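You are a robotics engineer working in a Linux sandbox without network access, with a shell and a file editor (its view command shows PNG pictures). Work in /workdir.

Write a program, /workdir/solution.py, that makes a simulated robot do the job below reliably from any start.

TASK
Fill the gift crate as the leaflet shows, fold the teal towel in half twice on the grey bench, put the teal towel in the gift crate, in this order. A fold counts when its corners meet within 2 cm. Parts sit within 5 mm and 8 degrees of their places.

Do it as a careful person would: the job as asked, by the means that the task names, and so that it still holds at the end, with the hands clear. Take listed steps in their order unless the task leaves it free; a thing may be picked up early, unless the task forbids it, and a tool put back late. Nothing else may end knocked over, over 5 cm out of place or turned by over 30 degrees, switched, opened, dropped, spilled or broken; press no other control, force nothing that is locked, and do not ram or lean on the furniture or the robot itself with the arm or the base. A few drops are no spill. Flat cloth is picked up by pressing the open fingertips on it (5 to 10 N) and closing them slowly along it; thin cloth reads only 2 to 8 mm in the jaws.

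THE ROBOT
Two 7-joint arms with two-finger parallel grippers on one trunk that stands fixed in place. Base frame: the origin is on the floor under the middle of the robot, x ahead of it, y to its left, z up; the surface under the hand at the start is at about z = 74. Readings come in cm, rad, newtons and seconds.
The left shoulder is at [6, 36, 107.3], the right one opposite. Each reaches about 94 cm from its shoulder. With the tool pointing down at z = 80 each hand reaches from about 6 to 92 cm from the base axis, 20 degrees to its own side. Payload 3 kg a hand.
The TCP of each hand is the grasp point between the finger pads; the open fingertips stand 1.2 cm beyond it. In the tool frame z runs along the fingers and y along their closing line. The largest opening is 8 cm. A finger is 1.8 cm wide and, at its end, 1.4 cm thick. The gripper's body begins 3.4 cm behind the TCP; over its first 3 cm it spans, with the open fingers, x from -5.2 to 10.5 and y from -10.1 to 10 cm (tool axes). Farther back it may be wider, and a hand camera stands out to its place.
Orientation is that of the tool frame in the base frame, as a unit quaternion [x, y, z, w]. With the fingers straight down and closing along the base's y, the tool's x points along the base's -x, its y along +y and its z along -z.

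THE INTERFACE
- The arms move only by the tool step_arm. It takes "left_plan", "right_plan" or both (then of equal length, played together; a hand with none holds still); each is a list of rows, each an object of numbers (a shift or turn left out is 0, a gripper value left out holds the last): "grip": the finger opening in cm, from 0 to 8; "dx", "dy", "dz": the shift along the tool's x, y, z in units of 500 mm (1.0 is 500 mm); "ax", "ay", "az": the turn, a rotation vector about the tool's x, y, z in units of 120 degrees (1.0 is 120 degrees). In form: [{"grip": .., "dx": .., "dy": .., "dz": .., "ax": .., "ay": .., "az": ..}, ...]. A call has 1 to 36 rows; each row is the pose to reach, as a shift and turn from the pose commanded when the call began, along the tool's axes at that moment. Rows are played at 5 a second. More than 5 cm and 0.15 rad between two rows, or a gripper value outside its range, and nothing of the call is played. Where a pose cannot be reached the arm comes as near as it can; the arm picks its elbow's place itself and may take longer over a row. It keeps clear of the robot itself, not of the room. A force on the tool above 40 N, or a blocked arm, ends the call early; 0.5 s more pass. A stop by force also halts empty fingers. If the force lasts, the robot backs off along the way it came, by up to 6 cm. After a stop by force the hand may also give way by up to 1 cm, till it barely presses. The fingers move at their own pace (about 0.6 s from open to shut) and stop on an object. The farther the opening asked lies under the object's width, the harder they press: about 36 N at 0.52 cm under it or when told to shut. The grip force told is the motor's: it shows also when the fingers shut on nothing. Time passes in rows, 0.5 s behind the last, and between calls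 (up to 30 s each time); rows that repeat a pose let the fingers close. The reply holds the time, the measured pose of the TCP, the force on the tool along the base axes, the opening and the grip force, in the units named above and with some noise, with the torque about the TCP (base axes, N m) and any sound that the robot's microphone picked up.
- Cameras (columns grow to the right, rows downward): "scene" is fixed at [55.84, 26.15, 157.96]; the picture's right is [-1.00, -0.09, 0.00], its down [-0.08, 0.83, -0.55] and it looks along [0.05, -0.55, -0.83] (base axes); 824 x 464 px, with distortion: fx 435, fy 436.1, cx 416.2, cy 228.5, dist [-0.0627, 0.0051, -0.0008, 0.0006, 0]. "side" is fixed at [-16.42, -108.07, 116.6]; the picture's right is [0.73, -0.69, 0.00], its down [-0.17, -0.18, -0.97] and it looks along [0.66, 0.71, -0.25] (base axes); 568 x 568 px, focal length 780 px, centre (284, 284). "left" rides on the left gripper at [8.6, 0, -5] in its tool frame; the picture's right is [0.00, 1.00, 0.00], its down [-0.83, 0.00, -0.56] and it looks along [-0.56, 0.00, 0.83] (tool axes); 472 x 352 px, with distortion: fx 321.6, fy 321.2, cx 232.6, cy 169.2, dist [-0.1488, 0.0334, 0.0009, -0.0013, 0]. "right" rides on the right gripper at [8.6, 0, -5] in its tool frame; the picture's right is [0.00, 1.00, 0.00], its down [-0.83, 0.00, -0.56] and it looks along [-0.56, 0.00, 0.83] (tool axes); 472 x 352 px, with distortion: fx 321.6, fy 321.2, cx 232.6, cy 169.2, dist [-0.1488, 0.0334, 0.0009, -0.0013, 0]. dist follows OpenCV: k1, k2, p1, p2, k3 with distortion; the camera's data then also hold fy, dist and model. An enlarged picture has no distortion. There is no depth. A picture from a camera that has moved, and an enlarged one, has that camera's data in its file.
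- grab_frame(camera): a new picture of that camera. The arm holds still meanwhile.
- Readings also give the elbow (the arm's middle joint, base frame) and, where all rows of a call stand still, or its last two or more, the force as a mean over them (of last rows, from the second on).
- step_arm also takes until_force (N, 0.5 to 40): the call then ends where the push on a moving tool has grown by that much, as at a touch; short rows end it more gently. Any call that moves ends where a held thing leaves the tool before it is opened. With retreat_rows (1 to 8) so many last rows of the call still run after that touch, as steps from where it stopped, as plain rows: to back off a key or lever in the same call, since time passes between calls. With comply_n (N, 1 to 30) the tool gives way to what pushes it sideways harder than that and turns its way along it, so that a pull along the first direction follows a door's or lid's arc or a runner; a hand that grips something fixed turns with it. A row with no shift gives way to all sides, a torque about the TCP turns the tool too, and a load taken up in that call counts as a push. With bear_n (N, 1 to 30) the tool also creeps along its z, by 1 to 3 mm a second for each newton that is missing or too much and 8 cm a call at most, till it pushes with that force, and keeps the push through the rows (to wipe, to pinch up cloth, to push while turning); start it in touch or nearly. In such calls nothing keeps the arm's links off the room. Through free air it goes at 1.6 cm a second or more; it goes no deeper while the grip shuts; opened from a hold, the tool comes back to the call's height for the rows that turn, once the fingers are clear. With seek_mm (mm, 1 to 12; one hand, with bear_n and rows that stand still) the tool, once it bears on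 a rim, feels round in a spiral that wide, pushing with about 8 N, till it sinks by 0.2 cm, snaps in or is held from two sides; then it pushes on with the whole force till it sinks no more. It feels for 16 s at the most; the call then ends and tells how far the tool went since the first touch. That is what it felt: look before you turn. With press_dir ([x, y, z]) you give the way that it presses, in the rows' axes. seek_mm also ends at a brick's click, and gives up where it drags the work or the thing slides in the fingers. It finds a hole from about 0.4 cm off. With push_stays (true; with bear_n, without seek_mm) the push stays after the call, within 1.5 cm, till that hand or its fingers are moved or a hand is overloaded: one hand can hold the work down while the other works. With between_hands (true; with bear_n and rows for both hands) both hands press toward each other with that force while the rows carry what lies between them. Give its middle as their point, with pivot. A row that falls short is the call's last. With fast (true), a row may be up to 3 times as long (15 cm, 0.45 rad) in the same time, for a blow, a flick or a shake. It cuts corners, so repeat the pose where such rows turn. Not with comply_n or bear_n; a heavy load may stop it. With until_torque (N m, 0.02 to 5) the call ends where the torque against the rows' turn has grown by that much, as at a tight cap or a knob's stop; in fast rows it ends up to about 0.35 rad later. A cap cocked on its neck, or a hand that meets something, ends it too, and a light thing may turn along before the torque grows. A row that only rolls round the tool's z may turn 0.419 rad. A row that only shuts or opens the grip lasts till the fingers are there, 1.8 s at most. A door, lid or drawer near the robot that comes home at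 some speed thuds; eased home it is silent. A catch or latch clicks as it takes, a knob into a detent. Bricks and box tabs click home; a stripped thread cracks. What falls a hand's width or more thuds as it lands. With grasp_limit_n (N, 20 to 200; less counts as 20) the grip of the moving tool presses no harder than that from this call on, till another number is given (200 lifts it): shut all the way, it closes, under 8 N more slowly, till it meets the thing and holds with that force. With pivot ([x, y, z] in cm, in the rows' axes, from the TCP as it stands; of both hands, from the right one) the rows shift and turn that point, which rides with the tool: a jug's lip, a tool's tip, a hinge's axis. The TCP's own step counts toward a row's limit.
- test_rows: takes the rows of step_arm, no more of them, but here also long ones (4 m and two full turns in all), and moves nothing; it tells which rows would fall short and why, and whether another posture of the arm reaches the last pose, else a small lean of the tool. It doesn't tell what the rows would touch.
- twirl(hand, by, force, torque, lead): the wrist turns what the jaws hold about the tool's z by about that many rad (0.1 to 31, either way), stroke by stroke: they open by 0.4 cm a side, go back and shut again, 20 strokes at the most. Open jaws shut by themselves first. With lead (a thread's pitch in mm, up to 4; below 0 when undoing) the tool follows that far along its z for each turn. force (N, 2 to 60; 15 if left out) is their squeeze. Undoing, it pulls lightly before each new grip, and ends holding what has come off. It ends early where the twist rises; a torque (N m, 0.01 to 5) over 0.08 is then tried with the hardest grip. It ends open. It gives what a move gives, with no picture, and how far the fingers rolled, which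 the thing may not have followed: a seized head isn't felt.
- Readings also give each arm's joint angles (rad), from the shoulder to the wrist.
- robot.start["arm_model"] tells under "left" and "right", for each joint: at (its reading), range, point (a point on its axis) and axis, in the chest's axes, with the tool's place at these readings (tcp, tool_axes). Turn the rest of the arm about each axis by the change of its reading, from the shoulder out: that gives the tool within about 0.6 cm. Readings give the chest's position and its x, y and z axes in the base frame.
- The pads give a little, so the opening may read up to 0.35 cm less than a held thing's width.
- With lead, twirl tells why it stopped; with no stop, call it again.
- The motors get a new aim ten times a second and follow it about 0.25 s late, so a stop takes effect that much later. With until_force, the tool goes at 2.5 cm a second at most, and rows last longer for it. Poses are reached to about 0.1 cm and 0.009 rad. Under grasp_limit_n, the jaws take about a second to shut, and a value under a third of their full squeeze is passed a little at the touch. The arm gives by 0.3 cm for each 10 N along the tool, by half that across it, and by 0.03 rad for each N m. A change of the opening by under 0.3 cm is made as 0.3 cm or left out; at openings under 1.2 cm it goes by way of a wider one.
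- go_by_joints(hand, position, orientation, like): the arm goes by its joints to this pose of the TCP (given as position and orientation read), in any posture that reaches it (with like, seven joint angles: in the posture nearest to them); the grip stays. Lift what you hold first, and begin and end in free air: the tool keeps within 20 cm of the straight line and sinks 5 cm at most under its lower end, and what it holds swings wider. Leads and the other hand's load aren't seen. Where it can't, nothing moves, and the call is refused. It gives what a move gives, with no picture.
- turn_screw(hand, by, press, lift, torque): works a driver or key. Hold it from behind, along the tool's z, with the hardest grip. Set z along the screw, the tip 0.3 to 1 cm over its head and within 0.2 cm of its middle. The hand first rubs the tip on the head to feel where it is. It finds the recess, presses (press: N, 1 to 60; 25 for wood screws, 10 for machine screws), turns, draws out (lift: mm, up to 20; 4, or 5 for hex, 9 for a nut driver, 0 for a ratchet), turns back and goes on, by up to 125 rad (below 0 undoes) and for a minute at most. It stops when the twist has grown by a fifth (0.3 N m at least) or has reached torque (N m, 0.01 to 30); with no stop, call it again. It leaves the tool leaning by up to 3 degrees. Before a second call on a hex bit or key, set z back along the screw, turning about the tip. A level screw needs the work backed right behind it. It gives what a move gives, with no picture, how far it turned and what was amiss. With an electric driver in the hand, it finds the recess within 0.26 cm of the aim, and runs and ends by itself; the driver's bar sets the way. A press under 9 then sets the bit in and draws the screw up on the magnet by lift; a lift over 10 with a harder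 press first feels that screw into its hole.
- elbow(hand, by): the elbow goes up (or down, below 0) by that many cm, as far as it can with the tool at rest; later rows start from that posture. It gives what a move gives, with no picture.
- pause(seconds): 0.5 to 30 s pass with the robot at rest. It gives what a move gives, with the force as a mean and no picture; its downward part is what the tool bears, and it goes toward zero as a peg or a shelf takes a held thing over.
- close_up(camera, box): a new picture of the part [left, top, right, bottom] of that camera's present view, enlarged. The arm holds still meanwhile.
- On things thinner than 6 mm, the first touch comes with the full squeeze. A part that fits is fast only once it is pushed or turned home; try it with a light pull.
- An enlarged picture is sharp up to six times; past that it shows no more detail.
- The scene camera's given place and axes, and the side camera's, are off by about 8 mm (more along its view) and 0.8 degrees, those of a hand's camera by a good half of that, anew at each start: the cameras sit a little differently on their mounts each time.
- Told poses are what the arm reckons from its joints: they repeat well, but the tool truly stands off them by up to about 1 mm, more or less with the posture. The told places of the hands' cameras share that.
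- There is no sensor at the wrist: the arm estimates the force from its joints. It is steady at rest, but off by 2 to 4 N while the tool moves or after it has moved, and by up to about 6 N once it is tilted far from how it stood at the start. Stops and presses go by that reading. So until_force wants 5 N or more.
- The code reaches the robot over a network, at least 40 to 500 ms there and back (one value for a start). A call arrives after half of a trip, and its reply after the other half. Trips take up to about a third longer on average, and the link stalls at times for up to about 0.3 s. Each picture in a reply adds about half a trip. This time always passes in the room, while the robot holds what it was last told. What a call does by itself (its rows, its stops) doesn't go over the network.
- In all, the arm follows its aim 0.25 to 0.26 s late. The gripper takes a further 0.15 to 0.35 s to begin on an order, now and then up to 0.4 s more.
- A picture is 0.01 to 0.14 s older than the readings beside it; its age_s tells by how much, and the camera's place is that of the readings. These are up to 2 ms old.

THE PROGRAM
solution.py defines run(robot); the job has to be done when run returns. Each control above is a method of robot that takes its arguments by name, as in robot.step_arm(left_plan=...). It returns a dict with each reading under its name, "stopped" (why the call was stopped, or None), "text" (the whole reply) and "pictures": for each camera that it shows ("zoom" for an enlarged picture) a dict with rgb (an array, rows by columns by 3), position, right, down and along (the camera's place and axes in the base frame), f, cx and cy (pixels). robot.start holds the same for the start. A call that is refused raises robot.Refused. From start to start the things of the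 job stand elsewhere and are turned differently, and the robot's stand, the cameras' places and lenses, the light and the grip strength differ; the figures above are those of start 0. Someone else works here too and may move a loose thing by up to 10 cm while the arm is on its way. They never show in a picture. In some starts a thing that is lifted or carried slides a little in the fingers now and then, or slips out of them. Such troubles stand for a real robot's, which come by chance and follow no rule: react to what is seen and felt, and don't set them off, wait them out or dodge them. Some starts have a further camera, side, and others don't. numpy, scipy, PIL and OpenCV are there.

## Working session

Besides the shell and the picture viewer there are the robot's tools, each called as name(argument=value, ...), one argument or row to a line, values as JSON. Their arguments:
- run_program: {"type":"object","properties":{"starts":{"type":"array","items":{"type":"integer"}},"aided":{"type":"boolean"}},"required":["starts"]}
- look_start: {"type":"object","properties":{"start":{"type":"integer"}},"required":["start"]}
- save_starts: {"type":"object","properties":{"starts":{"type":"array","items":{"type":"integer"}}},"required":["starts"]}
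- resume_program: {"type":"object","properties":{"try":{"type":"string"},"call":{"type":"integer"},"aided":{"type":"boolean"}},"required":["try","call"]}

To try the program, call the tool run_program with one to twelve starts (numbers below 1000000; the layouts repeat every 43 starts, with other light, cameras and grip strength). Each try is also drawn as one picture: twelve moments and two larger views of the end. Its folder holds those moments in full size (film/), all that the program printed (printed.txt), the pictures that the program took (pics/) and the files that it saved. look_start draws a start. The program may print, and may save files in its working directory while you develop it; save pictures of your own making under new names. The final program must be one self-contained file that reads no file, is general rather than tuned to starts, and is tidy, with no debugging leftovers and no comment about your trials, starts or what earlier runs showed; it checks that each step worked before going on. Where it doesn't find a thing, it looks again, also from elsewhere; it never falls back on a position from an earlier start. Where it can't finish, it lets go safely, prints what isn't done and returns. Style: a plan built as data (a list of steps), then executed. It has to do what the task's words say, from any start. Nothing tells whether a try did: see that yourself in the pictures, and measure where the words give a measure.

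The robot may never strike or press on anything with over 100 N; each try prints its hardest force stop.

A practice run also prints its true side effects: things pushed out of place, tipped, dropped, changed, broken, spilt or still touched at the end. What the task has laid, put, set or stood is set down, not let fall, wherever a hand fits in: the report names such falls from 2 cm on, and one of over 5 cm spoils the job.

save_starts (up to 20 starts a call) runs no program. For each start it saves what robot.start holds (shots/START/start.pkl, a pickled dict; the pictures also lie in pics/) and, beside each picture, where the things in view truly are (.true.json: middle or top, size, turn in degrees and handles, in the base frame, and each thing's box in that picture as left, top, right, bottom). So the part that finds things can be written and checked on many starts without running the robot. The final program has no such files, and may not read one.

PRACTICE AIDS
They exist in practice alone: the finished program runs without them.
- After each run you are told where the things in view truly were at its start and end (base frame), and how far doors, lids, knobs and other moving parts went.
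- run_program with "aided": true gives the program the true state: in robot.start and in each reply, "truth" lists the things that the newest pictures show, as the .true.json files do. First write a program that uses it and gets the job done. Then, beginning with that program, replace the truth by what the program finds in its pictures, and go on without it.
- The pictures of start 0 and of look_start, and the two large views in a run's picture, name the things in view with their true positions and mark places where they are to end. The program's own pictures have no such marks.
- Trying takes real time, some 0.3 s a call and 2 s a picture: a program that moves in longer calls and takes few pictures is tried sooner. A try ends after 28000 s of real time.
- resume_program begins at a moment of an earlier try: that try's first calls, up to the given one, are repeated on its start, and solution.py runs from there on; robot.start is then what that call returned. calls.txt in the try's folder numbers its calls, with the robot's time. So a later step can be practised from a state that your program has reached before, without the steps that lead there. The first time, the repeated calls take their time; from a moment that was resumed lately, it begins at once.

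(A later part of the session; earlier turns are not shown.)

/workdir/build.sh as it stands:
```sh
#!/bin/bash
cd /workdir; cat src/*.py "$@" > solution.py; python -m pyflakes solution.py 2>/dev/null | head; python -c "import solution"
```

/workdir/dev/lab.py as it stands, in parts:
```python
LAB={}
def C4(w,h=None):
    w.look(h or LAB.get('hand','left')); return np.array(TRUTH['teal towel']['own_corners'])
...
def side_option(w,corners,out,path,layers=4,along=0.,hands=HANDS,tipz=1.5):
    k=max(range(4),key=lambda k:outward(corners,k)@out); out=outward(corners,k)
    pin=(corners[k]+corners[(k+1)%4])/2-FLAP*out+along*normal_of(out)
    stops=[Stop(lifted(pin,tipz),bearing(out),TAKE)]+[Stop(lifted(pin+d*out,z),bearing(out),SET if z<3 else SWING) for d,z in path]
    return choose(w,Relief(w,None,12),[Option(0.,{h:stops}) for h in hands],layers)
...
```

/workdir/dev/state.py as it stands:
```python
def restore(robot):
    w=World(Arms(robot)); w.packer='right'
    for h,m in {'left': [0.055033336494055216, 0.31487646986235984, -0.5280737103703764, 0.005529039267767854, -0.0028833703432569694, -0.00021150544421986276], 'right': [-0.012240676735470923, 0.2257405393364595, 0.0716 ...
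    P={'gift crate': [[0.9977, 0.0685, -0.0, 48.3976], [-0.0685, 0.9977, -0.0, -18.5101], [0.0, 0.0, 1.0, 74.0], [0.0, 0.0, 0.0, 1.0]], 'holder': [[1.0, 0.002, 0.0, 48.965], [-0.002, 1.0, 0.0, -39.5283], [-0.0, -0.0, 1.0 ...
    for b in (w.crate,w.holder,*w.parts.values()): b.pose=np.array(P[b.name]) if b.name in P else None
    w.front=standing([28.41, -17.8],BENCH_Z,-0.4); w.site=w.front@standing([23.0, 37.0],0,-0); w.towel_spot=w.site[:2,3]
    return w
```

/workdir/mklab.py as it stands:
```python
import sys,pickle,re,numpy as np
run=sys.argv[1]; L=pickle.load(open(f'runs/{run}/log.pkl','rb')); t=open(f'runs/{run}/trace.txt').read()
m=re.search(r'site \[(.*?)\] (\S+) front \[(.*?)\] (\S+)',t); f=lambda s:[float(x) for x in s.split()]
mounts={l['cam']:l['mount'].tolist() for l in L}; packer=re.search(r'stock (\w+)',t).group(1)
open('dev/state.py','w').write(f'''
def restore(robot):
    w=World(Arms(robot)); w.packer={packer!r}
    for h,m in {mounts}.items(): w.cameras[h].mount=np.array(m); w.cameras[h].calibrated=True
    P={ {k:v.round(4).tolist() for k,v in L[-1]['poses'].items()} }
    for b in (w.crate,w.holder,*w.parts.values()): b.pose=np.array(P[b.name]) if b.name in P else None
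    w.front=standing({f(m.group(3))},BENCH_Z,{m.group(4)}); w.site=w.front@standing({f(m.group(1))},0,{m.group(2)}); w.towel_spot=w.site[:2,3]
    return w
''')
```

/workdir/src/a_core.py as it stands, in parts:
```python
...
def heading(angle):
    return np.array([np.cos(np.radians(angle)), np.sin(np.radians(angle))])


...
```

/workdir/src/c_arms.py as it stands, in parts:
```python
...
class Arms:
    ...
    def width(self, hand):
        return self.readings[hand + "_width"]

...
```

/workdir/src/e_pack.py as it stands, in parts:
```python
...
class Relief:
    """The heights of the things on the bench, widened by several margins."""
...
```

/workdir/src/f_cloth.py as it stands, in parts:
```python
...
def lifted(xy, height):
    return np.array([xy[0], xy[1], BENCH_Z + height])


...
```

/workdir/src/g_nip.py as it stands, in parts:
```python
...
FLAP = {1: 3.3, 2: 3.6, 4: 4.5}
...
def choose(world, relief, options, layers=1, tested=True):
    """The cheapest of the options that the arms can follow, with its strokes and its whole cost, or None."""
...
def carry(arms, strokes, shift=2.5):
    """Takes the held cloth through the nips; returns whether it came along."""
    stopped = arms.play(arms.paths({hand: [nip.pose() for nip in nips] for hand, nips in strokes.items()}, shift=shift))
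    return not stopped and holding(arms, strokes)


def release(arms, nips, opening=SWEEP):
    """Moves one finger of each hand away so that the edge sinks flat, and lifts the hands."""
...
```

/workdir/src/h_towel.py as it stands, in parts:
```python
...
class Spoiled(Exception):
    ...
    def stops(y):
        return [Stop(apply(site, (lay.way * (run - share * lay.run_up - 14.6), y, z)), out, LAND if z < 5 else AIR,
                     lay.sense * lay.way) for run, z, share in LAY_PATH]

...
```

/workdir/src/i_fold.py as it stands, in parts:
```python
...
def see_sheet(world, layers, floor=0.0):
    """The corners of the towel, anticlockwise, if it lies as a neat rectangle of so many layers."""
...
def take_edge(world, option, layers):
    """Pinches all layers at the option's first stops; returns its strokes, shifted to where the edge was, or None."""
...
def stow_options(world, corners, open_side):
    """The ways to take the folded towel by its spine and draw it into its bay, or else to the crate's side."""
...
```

View /workdir/v/a.png

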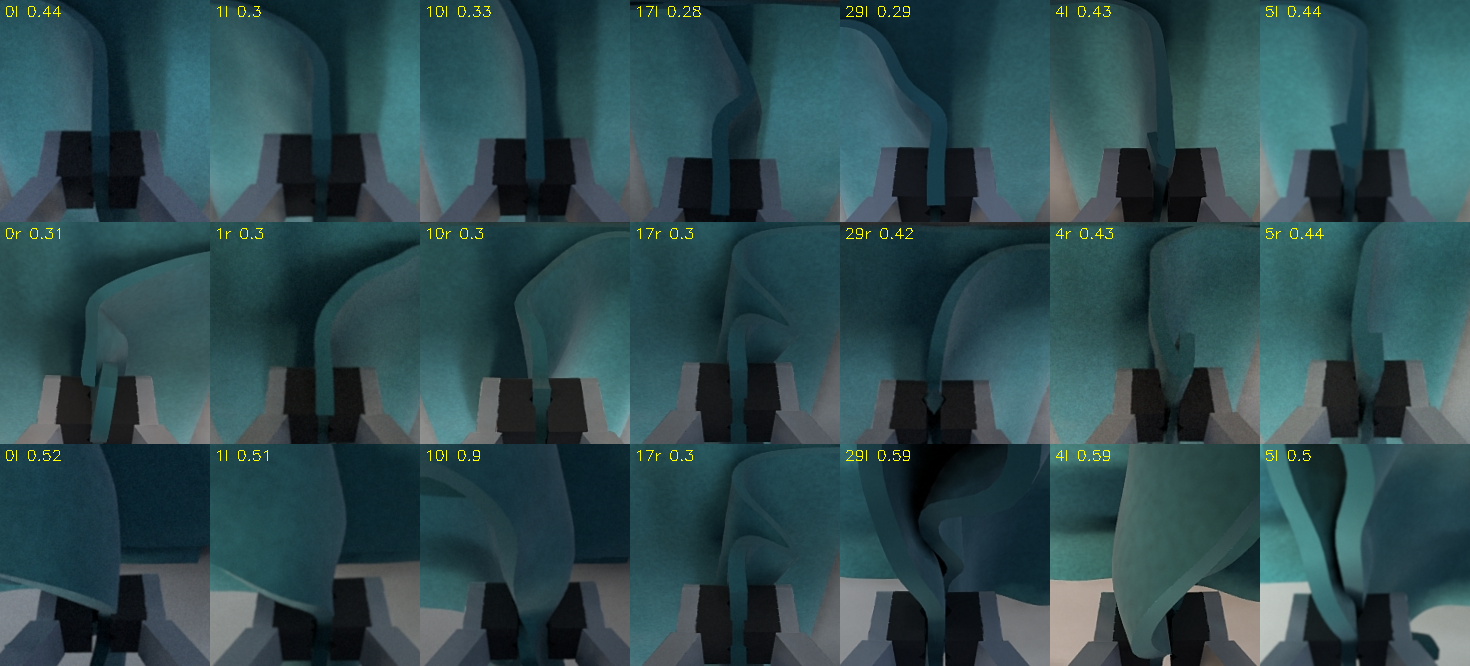

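```bash
cd /workdir && python mklab.py 040_start1 && grep -n -e grab_frame -e test_rows runs/040_start1/calls.txt | tail -6 | cut -d: -f2 | tr '\n' ' ' && cat >> dev/lab.py <<'EOF'
def D4(w,tag,h):
    C=C4(w,h); o=LAB.setdefault('order',np.argsort(C[:,2])); S=C[o]; u=LAB['u']
    print(tag,np.round((S[1:,:2]-S[0,:2])@u,1),'z',np.round(S[:,2]-74,1),'w',w.arms.width(h))
EOF
cat > dev/l1.py <<'EOF'

def run(robot):
    global STOW_PATH
    w=restore(robot); a=w.arms; w.open_side=LAB['u']=heading(89); h='left'
    D4(w,'start',h)
    corners=see_sheet(w,4)
    # on the bench: low drag
    o=side_option(w,corners,-w.open_side,[(0,4),(4,7),(9,7),(12,2.2)],hands=[h])
    s=take_edge(w,o,4); N=s[h]; D4(w,' held',h)
    for k in (2,3,4): carry(a,{h:N[k-1:k+1]},1.5); D4(w,' %d'%k,h)
    release(a,{h:N[-1]},FLAP[4]); D4(w,'after',h)
    corners=see_sheet(w,4)
    STOW_PATH=((18,7.5),(11.5,7.0),(6.5,6.0),(2.5,4.8),(0,2.2))
    opts=[x._replace(stops={g:[p if k!=2 else p._replace(tip=lifted(q[0].tip[:2]+2*heading(p.out),7.5)) for k,p in enumerate(q)] for g,q in x.stops.items()}) for x in stow_options(w,corners,w.open_side) if x.details[1]]
    o=choose(w,Relief(w,None,12),opts,4)
    s=take_edge(w,o,4); (h,N),=s.items(); D4(w,' held '+h,h)
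    for k in range(2,8): carry(a,{h:(N if k<3 else o.strokes[h])[k-(k==2):k+1]},1.3); D4(w,' %d r%d'%(k,o.strokes[h][k].roll),h)
    release(a,{h:o.strokes[h][-1]},FLAP[4]); D4(w,'after',h)
EOF
./build.sh dev/state.py dev/lab.py dev/l1.py dev/hook.py dev/towel.py
```

```text
158 351.3 s grab_frame 161 356.9 s grab_frame 164 362.9 s grab_frame 165 364.0 s test_rows 167 370.4 s grab_frame 179 411.8 s grab_frame 
```

```bash
cd /workdir && ls && wc -l src/*.py && cat dev/l1.py
```

```text
bak
build.sh
col.py
col2.py
dev
ds.py
ed.py
geo0.py
geo1.py
geo2.py
held.py
last.sh
log.pkl
lv.py
mk.sh
mklab.py
mock.py
mont.py
mp.py
pics
runs
shots
solution.py
src
start0
t_c.py
t_cal.py
t_f.py
t_g.py
t_h.py
t_i.py
t_j.py
t_k.py
t_l.py
t_m.py
t_n.py
t_p.py
t_s.py
t_u.py
t_v.py
tr.py
tr.sh
trace.txt
tt.sh
tv.py
v
   303 src/a_core.py
   383 src/b_sight.py
   186 src/c_arms.py
   264 src/d_world.py
   381 src/e_pack.py
   149 src/f_cloth.py
   214 src/g_nip.py
   193 src/h_towel.py
   183 src/i_fold.py
    31 src/z_run.py
  2287 total

def run(robot):
    global STOW_PATH
    w=restore(robot); a=w.arms; w.open_side=LAB['u']=heading(89); h='left'
    D4(w,'start',h)
    corners=see_sheet(w,4)
    # on the bench: low drag
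    o=side_option(w,corners,-w.open_side,[(0,4),(4,7),(9,7),(12,2.2)],hands=[h])
    s=take_edge(w,o,4); N=s[h]; D4(w,' held',h)
    for k in (2,3,4): carry(a,{h:N[k-1:k+1]},1.5); D4(w,' %d'%k,h)
    release(a,{h:N[-1]},FLAP[4]); D4(w,'after',h)
    corners=see_sheet(w,4)
    STOW_PATH=((18,7.5),(11.5,7.0),(6.5,6.0),(2.5,4.8),(0,2.2))
    opts=[x._replace(stops={g:[p if k!=2 else p._replace(tip=lifted(q[0].tip[:2]+2*heading(p.out),7.5)) for k,p in enumerate(q)] for g,q in x.stops.items()}) for x in stow_options(w,corners,w.open_side) if x.details[1]]
    o=choose(w,Relief(w,None,12),opts,4)
    s=take_edge(w,o,4); (h,N),=s.items(); D4(w,' held '+h,h)
    for k in range(2,8): carry(a,{h:(N if k<3 else o.strokes[h])[k-(k==2):k+1]},1.3); D4(w,' %d r%d'%(k,o.strokes[h][k].roll),h)
    release(a,{h:o.strokes[h][-1]},FLAP[4]); D4(w,'after',h)
```

```bash
cd /workdir && cat src/g_nip.py src/i_fold.py
```

```text
# ---------------------------------------------------------------- holding cloth

# By the number of layers: how much of the edge stands up between the fingers, how much lower the
# sweeping finger goes than the resting one, and the least that the fingers read with all layers between them.
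FLAP = {1: 3.3, 2: 3.6, 4: 4.5}
DIP = {1: 0.2, 2: 0.64, 4: 1.3}
THINNEST_HOLD = {1: 0.12, 2: 0.5, 4: 0.9}
SWEEP = 6.0                                 # the opening before a pinch
FINGER = 1.4
PRESS = 9.0
HOVER = 8.0

# How the hand may lean: its least, best and most roll about the held edge, the most pitch, and the cost of leaning.
Leeway = namedtuple("Leeway", "rolls pitch price")
TAKE, SET, LAND = Leeway((0, 0, 6), 30, 1.0), Leeway((-24, 0, 6), 30, 0.6), Leeway((-24, 24, 24), 30, 0.35)
SWING, AIR = Leeway((-36, 0, 36), 36, 0.15), Leeway((-54, 0, 54), 48, 0.1)
# A place of the resting fingertip; out is the bearing to the other finger, sense -1 swaps the two.
Stop = namedtuple("Stop", "tip out leeway sense", defaults=[1])
# A way to do a step: each hand's stops, what else belongs to it, and the nips once they are planned.
Option = namedtuple("Option", "cost stops details strokes", defaults=[None, None])
LEANS = np.array(list(product(range(-54, 55, 6), range(-48, 49, 6))))


class Nip(namedtuple("Nip", "tip yaw side roll pitch")):
    """A hand whose one fingertip rests while the other, at side along the tool's y, moves."""

    def pose(self, opening=0.0, roll=0.0, lift=0.0):
        axes = tool_axes(self.yaw, self.pitch, -self.side * (self.roll + roll))
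        lift += 0.9 * abs(np.sin(np.radians(self.pitch))) - FINGER * min(0.0, np.sin(np.radians(self.roll + roll)))
        return pose(self.tip + UP * lift - axes @ (0, -self.side * opening / 2, TIP), axes)

    def moved(self, shift):
        return self._replace(tip=self.tip + np.r_[shift, 0.0][:3])

    def scoop(self, layers, ease=0.0):
        """The moving finger sweeps along the bench, under the edge, to the resting one."""
        path = []
        for opening in np.linspace(SWEEP, 0, 13):
            roll = min(np.degrees((DIP[layers] - ease) / (opening + FINGER)), 4 + 3.5 * layers)
            path.append((self.pose(max(opening, 0.3 * layers), roll), opening))
        return path

    def withdrawn(self, opening):
        """The pose with the moving finger so far off and no lower than when it was shut."""
        return self.pose(opening, max(self.roll, 0) * (min((0.5 + FINGER) / (opening + FINGER), 1) - 1))


@lru_cache(None)
def lean_frames(side, opening=0.0):
    return np.array([Nip(np.zeros(3), 0, side, roll, pitch).withdrawn(opening) for roll, pitch in LEANS])


def leanings(hand, stop, camera_side):
    """The easiest nips that the arm can make at the stop: their costs, the nips and the tool poses."""
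    side = camera_side * stop.sense
    yaw, (roll, pitch), leeway = stop.out - 90 * side, LEANS.T, stop.leeway
    tools = standing(stop.tip, stop.tip[2], yaw) @ lean_frames(side)
    spare, (least, best, most) = spare_reach(hand, tools), leeway.rolls
    if leeway in (TAKE, SET, LAND):
        opened = standing(stop.tip, stop.tip[2], yaw) @ lean_frames(side, SWEEP)
        spare = np.min([spare, spare_reach(hand, opened), spare_reach(hand, pose(UP * HOVER) @ opened)], axis=0)
    costs = leeway.price * (((roll - best) / 14) ** 2 + (pitch / 20) ** 2) + np.maximum(2.5 - spare, 0) / 2
    costs += 0.3 * ((twist(hand, tools) - WRIST_MIDDLE[hand]) / WRIST_RANGE) ** 4
    usable = (spare > 0.7) & (roll >= least) & (roll <= most) & (np.abs(pitch) <= leeway.pitch)
    order = sorted(np.flatnonzero(usable), key=costs.__getitem__)[:40]
    return costs[order], [Nip(stop.tip, yaw, side, *LEANS[k]) for k in order], tools[order]


def easiest_nips(relief, stops, camera_sides, layers):
    """The cost and a nip for each hand at its stop, such that the hands keep clear of things and of each other."""
    @lru_cache(None)
    def crowding(number, k):
        nip, taking = nips[number][k], list(stops.values())[number].leeway is TAKE
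        ends = nip.scoop(layers)[::12] if taking else [(nip.withdrawn(gap), gap) for gap in (0.0, FLAP[layers])]
        ends = [(shifted(frame, UP * 0.6 * taking), gap) for frame, gap in ends]
        return max(sum(relief.crowding(frame[None], gap)[0] for frame, gap in ends) - 0.8, 0) / 2

    costs, nips, tools = zip(*(leanings(hand, stop, side) for (hand, stop), side in zip(stops.items(), camera_sides)))
    costs = sum(np.ix_(*costs))
    if len(stops) == 2 and costs.size:
        gaps = arm_gaps(dict(zip(stops, tools)))
        costs = costs + np.where(gaps > 1, np.maximum(6 - gaps, 0) * 0.7, np.inf)
    for index in np.argsort(costs, axis=None)[:12 ** len(stops)]:
        chosen = np.unravel_index(index, costs.shape)
        cost = costs[chosen] + (sum(crowding(*pair) for pair in enumerate(chosen)) if relief else 0)
        if np.isfinite(cost):
            return cost, {hand: options[k] for hand, options, k in zip(stops, nips, chosen)}
    return np.inf, None


def plan_strokes(relief, stops, layers=1, camera_sides=None):
    """The cost and each hand's nips for its stops, with the cameras on the better sides."""
    best = np.inf, None
    for sides in [camera_sides] if camera_sides else product((1, -1), repeat=len(stops)):
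        cost, strokes = 0.0, {hand: [] for hand in stops}
        for k in range(len(next(iter(stops.values())))):
            price, nips = easiest_nips(relief, at_stop(stops, k), sides, layers)
            cost += price
            if cost >= best[0] or any(k and abs(twist(hand, nip.pose()) - twist(hand, strokes[hand][-1].pose())) > 170
                                      for hand, nip in nips.items()):
                break
            for hand, nip in nips.items():
                strokes[hand].append(nip)
        else:
            best = cost, strokes
    return best


def at_stop(strokes, k):
    return {hand: nips[k] for hand, nips in strokes.items()}


def approach(nips):
    """The poses by which the open hands come above the nips; two hands do their turning well apart."""
    goals = {}
    for hand, nip in nips.items():
        above, back = nip.pose(SWEEP, lift=HOVER), (SHOULDER[hand] - nip.tip) * (1, 1, 0)
        aside = unit(back) * np.clip(length(back) - 66, 0, 10) + (0, 7 * SIGN[hand] * (len(nips) - 1), 0)
        goals[hand] = [at_height(shifted(above, aside), SAFE_Z + 3), above]
    return goals


def can_follow(world, strokes):
    goals = approach(at_stop(strokes, 0))
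    for hand, nips in strokes.items():
        goals[hand] += [nips[0].pose(SWEEP), *(nip.pose() for nip in nips), nips[-1].withdrawn(SWEEP)]
    count = max(map(len, goals.values()))
    return world.arms.can_reach({hand: goals.get(hand, [world.parking(hand)] * count) for hand in HANDS})


def choose(world, relief, options, layers=1, tested=True):
    """The cheapest of the options that the arms can follow, with its strokes and its whole cost, or None."""
    def crossing(hand, stops):
        room = min(SIGN[hand] * (stop.tip - world.parking(other(hand))[:3, 3])[1] for stop in stops)
        return max(16 - room, 0) / 4

    options = [option._replace(cost=option.cost + crossing(*next(iter(option.stops.items()))))
               if len(option.stops) == 1 else option for option in options]
    waiting, planned, tests = sorted(options, key=lambda option: option.cost), [], 0
    while (waiting or planned) and tests < 6:
        planned.sort(key=lambda option: option.cost)
        if waiting and not (planned and planned[0].cost <= waiting[0].cost):
            option = waiting.pop(0)
            cost, strokes = plan_strokes(relief, option.stops, layers)
            planned += [option._replace(cost=option.cost + cost, strokes=strokes)] * bool(strokes)
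            continue
        option, tests = planned.pop(0), tests + 1
        if not tested or can_follow(world, option.strokes):
            return option
    return None


def hover(world, nips):
    """Brings the open hands above the nips; returns whether they got there."""
    for hand in HANDS:
        if hand not in nips:
            world.park(hand)
    return not world.arms.play(world.arms.paths(approach(nips), SWEEP))


def pinch(arms, nips, layers, clearance=0.3):
    """Presses the fingertips on the cloth and closes them; where one catches on the bench, once more with less dip."""
    for ease in (0.0, 0.15):
        paths = {hand: nip.scoop(layers, ease) for hand, nip in nips.items()}
        starts = {hand: path[0][0] for hand, path in paths.items()}
        for lift, options in ((clearance + 2, {}), (clearance, dict(shift=0.7))):
            above = {hand: [shifted(start, UP * lift)] for hand, start in starts.items()}
            if arms.play(arms.paths(above, SWEEP, **options), until_force=12):
                break
        arms.play({hand: [path[0]] * round(4 + 3 * clearance) for hand, path in paths.items()}, starts, bear_n=PRESS)
        if not arms.play({hand: path + path[-1:] * 3 for hand, path in paths.items()}, starts, bear_n=PRESS):
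            return holding(arms, nips) and min(arms.width(hand) for hand in nips) > THINNEST_HOLD[layers]
    return False


def holding(arms, hands):
    return all(0.12 < arms.width(hand) < 3 for hand in hands)


def carry(arms, strokes, shift=2.5):
    """Takes the held cloth through the nips; returns whether it came along."""
    stopped = arms.play(arms.paths({hand: [nip.pose() for nip in nips] for hand, nips in strokes.items()}, shift=shift))
    return not stopped and holding(arms, strokes)


def release(arms, nips, opening=SWEEP):
    """Moves one finger of each hand away so that the edge sinks flat, and lifts the hands."""
    gaps = (*np.linspace(1.2, opening, 8), opening)
    paths = {hand: [(nip.withdrawn(gap), gap) for gap in gaps] for hand, nip in nips.items()}
    lead = arms.paths({hand: [path[0][0]] for hand, path in paths.items()}, 1.2)
    arms.play({hand: lead[hand][:-1] + path for hand, path in paths.items()})
    arms.play(arms.paths({hand: [shifted(path[-1][0], UP * HOVER)] for hand, path in paths.items()}, shift=1.6))


def put_down(world, hands):
    """Lowers whatever the hands still hold over the free bench, and lets go."""
    arms = world.arms
    for hand in hands:
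        if not holding(arms, [hand]):
            arms.grip(hand, SWEEP)
            world.park(hand)
    held = [hand for hand in hands if holding(arms, [hand])]
    if not held:
        return
    way = world.site[:2, 3] - np.mean([arms.pose(hand)[:2, 3] for hand in held], axis=0)
    way = np.append(way, 0) * (min(arms.pose(hand)[2, 3] for hand in held) > BENCH_Z + 6)
    arms.play(arms.paths({hand: [shifted(arms.pose(hand), way)] for hand in held}))
    arms.play(arms.paths({hand: [at_height(arms.pose(hand), min(arms.pose(hand)[2, 3], BENCH_Z + 5))] for hand in held}),
              until_force=12)
    arms.play({hand: [(arms.pose(hand), SWEEP)] for hand in held})
    arms.play(arms.paths({hand: [at_height(arms.pose(hand), SAFE_Z)] for hand in held}))
    world.towel_spot = world.site[:2, 3]


# ---------------------------------------------------------------- folding the towel and putting it away

# Folding: the share of the way across, and the height of the fingertips.
FOLD_PATH = ((0.0, 2.8), (0.15, 6.8), (0.5, 12.0), (0.8, 8.0))
BEYOND = {1: -0.3, 2: 0.7}                  # layers: how much farther than the mirror image the fingers go
SKEW = 1.0                                  # the second fold pushes its inner layer out, so the first sets it back
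# Drawing the folded towel over the crate's wall: how far the fingertips are short of their last place, and their height.
STOW_PATH = ((18.0, 14.0), (11.5, 11.5), (6.5, 8.0), (2.5, 4.8), (0.0, 2.2))
# A hand takes the edge at one corner and lands by another; aside is its place from there along the edge.
Hold = namedtuple("Hold", "corner landing aside")


def see_sheet(world, layers, floor=0.0):
    """The corners of the towel, anticlockwise, if it lies as a neat rectangle of so many layers."""
    outline, view = see_towel(world, layers, floor)
    if not outline.is_neat(layers):
        raise Spoiled(f"the towel does not lie neatly in {layers} layers")
    seen = [seen_corner(view, outline.corners, k, layers, floor) for k in range(4)]
    return np.array([rough if corner is None else corner for rough, corner in zip(outline.corners, seen)])


def outward(corners, k):
    """The outward direction of the side that begins at this corner."""
    return normal_of(unit(corners[(k + 1) % 4] - corners[k % 4]))


def on_free_bench(world, points):
    x, y, _ = apply(invert(world.front), [lifted(point, 0) for point in points]).T
    return x.min() > 2.5 and y.min() > 13.5 and y.max() < 62


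def fold_stops(corners, k, hold, layers, drag):
    """The stops that take this side to the opposite one, after pulling the towel some way along."""
    out, far = outward(corners, k), outward(corners, k + 2)
    pin = corners[hold.corner] - FLAP[layers] * out - hold.aside * normal_of(out)
    landing = corners[hold.landing] + (BEYOND[layers] - FLAP[layers]) * far + hold.aside * normal_of(far) + drag * out
    start = pin + drag * out
    stops = [Stop(lifted(pin, 0.4 * layers), bearing(out), TAKE), Stop(lifted(pin, 2.0), bearing(out), SET)]
    stops += [Stop(lifted(start + (landing - start) * share, z), bearing(out), SWING) for share, z in FOLD_PATH]
    return stops + [Stop(lifted(landing + back * out, 0.8 + 0.8 * layers + z), bearing(far), LAND, -1)
                    for back, z in ((1.2, 2.2), (0.0, 0.0))]


def fold_holds(world, corners, layers, open_side):
    """The sides that can be folded over, with the hands' holds."""
    for k in range(4):
        ends = [(k, (k - 1) % 4), ((k + 1) % 4, (k + 2) % 4)]
        along = -normal_of(outward(corners, k))
        if layers == 1:
            holds = [Hold(*ends[0], INSET), Hold(*ends[1], -INSET)]
            for way in (1, -1):
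                if way * along @ world.site[:2, 1] < 0.6:
                    yield k, dict(zip(HANDS, holds[::way]))
        elif abs(along @ open_side) > 0.7 and (world.skew is None or outward(corners, k) @ world.skew < 0):
            way = 1 if along @ open_side < 0 else -1
            inset = length(corners[ends[0][0]] - corners[ends[1][0]]) / 2 - 1.0
            for hand in HANDS:
                yield k, {hand: Hold(*ends[way < 0], way * inset)}


def fold_options(world, relief, corners, layers, open_side):
    """The ways to fold the towel, each with its corners afterwards and the direction of its open side."""
    stowing = {}
    for (k, holds), drag in product(fold_holds(world, corners, layers, open_side), (0, 4, 8, 12)):
        out = outward(corners, k)
        folded = corners + drag * out
        for near, far in ((k, k - 1), ((k + 1) % 4, (k + 2) % 4)):
            folded[near] = (folded[near] + folded[far]) / 2
        if not on_free_bench(world, folded):
            continue
        if layers == 2 and (k, drag) not in stowing:
            later = choose(world, relief, stow_options(world, folded, -out), 4, False)
            stowing[k, drag] = later.cost if later else 20
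        cost = drag / 3 + (1 + out @ world.site[:2, 0] if layers == 1 else stowing[k, drag])
        stops = {hand: fold_stops(corners, k, hold, layers, drag) for hand, hold in holds.items()}
        yield Option(cost, stops, (folded, outward(corners, k + 2)))


def sight_edge(world, stops, edge, layers):
    """How the hands must shift for the towel's edge to be so far beyond their stops, or None if it is not near."""
    views, shifts = [world.look(hand) for hand in stops], {}
    for hand, stop in stops.items():
        out = heading(stop.out)
        spot = stop.tip[:2] + edge * out
        shift = edge_shift(views, spot - 2 * normal_of(out), spot + 2 * normal_of(out), out, layers, 0.0)
        if shift is None:
            return None
        shifts[hand] = shift * out
    return shifts


def take_edge(world, option, layers):
    """Pinches all layers at the option's first stops; returns its strokes, shifted to where the edge was, or None."""
    arms = world.arms
    shifts = hover(world, at_stop(option.strokes, 0)) and sight_edge(world, at_stop(option.stops, 0), FLAP[layers], layers)
    if not shifts:
        return None
    strokes = {hand: [nip.moved(shifts[hand]) for nip in nips] for hand, nips in option.strokes.items()}
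    nips = at_stop(strokes, 0)
    if pinch(arms, nips, layers):
        return strokes
    release(arms, nips)
    return None


def fold_towel(world, layers):
    """Folds the towel, which lies in so many layers, in half."""
    arms = world.arms
    for _ in range(4):
        corners, relief = see_sheet(world, layers), Relief(world, None, 12)
        fold = choose(world, relief, fold_options(world, relief, corners, layers, world.open_side), layers)
        if fold is None:
            raise Spoiled("the towel cannot be folded where it lies")
        (folded, far), skew = fold.details, np.zeros(2)
        if layers == 1:
            world.skew = None
            second = choose(world, relief, fold_options(world, relief, folded, 2, far), 2, False)
            skew = world.skew = SKEW * (second.details[1] if second else normal_of(far))
        strokes = take_edge(world, fold, layers)
        if strokes is None:
            continue
        if carry(arms, {hand: nips[1:-2] for hand, nips in strokes.items()}, 2.0):
            shifts = sight_edge(world, at_stop(fold.stops, -1), FLAP[layers] - BEYOND[layers], layers)
            landing = {hand: [nip.moved(shifts[hand] + skew if shifts else skew) for nip in nips[-2:]]
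                       for hand, nips in (fold.strokes if shifts else strokes).items()}
            if carry(arms, landing, 1.5):
                release(arms, at_stop(landing, -1))
                world.open_side, world.towel_spot = far, folded.mean(0)
                return
        put_down(world, strokes)
    raise Spoiled("the towel's edge cannot be taken")


def stow_options(world, corners, open_side):
    """The ways to take the folded towel by its spine and draw it into its bay, or else to the crate's side."""
    k = min(range(4), key=lambda k: outward(corners, k) @ open_side)
    out = outward(corners, k)
    pin = (corners[k] + corners[(k + 1) % 4]) / 2 - FLAP[4] * out
    way = yaw_of(world.crate.pose) + (90 if world.crate.pose[:2, 0] @ world.front[:2, 0] < 0 else -90)
    bay = apply(world.crate.pose, (*BAY.mean(0), 0))[:2]
    beside = apply(world.front, (11, 24, 0))[:2]
    for hand, (middle, floor, cost) in product(HANDS, ((bay, CRATE_FLOOR, 0), (beside, 0.0, 8))):
        if length(middle - corners.mean(0)) < 6:
            continue
        last = middle + (pin - corners.mean(0)) @ out * heading(way)
        stops = [Stop(lifted(pin, 1.5), bearing(out), TAKE), Stop(lifted(pin, 4.5), bearing(out), SWING),
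                 Stop(lifted(pin - 2 * out, 14), bearing(out), SWING)]
        stops += [Stop(lifted(last - back * heading(way) * (1 if floor else 0.6), floor + z), way, SWING if back else LAND)
                  for back, z in STOW_PATH]
        yield Option(cost + abs(wrap(way - bearing(out))) / 120, {hand: stops}, (middle, floor))


def stow_towel(world):
    """Carries the folded towel into the crate."""
    arms = world.arms
    world.park(other(world.packer))
    world.relocate_crate(world.packer)
    for _ in range(5):
        corners = see_sheet(world, 4)
        stowing = choose(world, Relief(world, None, 12), stow_options(world, corners, world.open_side), 4)
        if stowing is None:
            raise Spoiled("the folded towel cannot be taken where it lies")
        strokes = take_edge(world, stowing, 4)
        if strokes is None:
            continue
        (hand, raising), (_, lowering) = *strokes.items(), *stowing.strokes.items()
        if not (carry(arms, {hand: raising[1:3] + lowering[3:4]}, 2.0) and carry(arms, {hand: lowering[4:]}, 1.3)):
            put_down(world, [hand])
            raise Spoiled("the towel slipped on the way")
        release(arms, {hand: lowering[-1]}, FLAP[4])
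        (world.towel_spot, floor), world.open_side = stowing.details, -heading(stowing.stops[hand][-1].out)
        if floor:
            return
    raise Spoiled("the folded towel cannot be taken")


def check_towel(world):
    corners = see_sheet(world, 4, CRATE_FLOOR)
    inside = apply(invert(world.crate.pose), [lifted(corner, 0) for corner in corners])[:, :2]
    if (inside < BAY[0] - 0.5).any() or (inside > BAY[1] + 0.5).any():
        raise Spoiled("the towel does not lie inside the crate")
```

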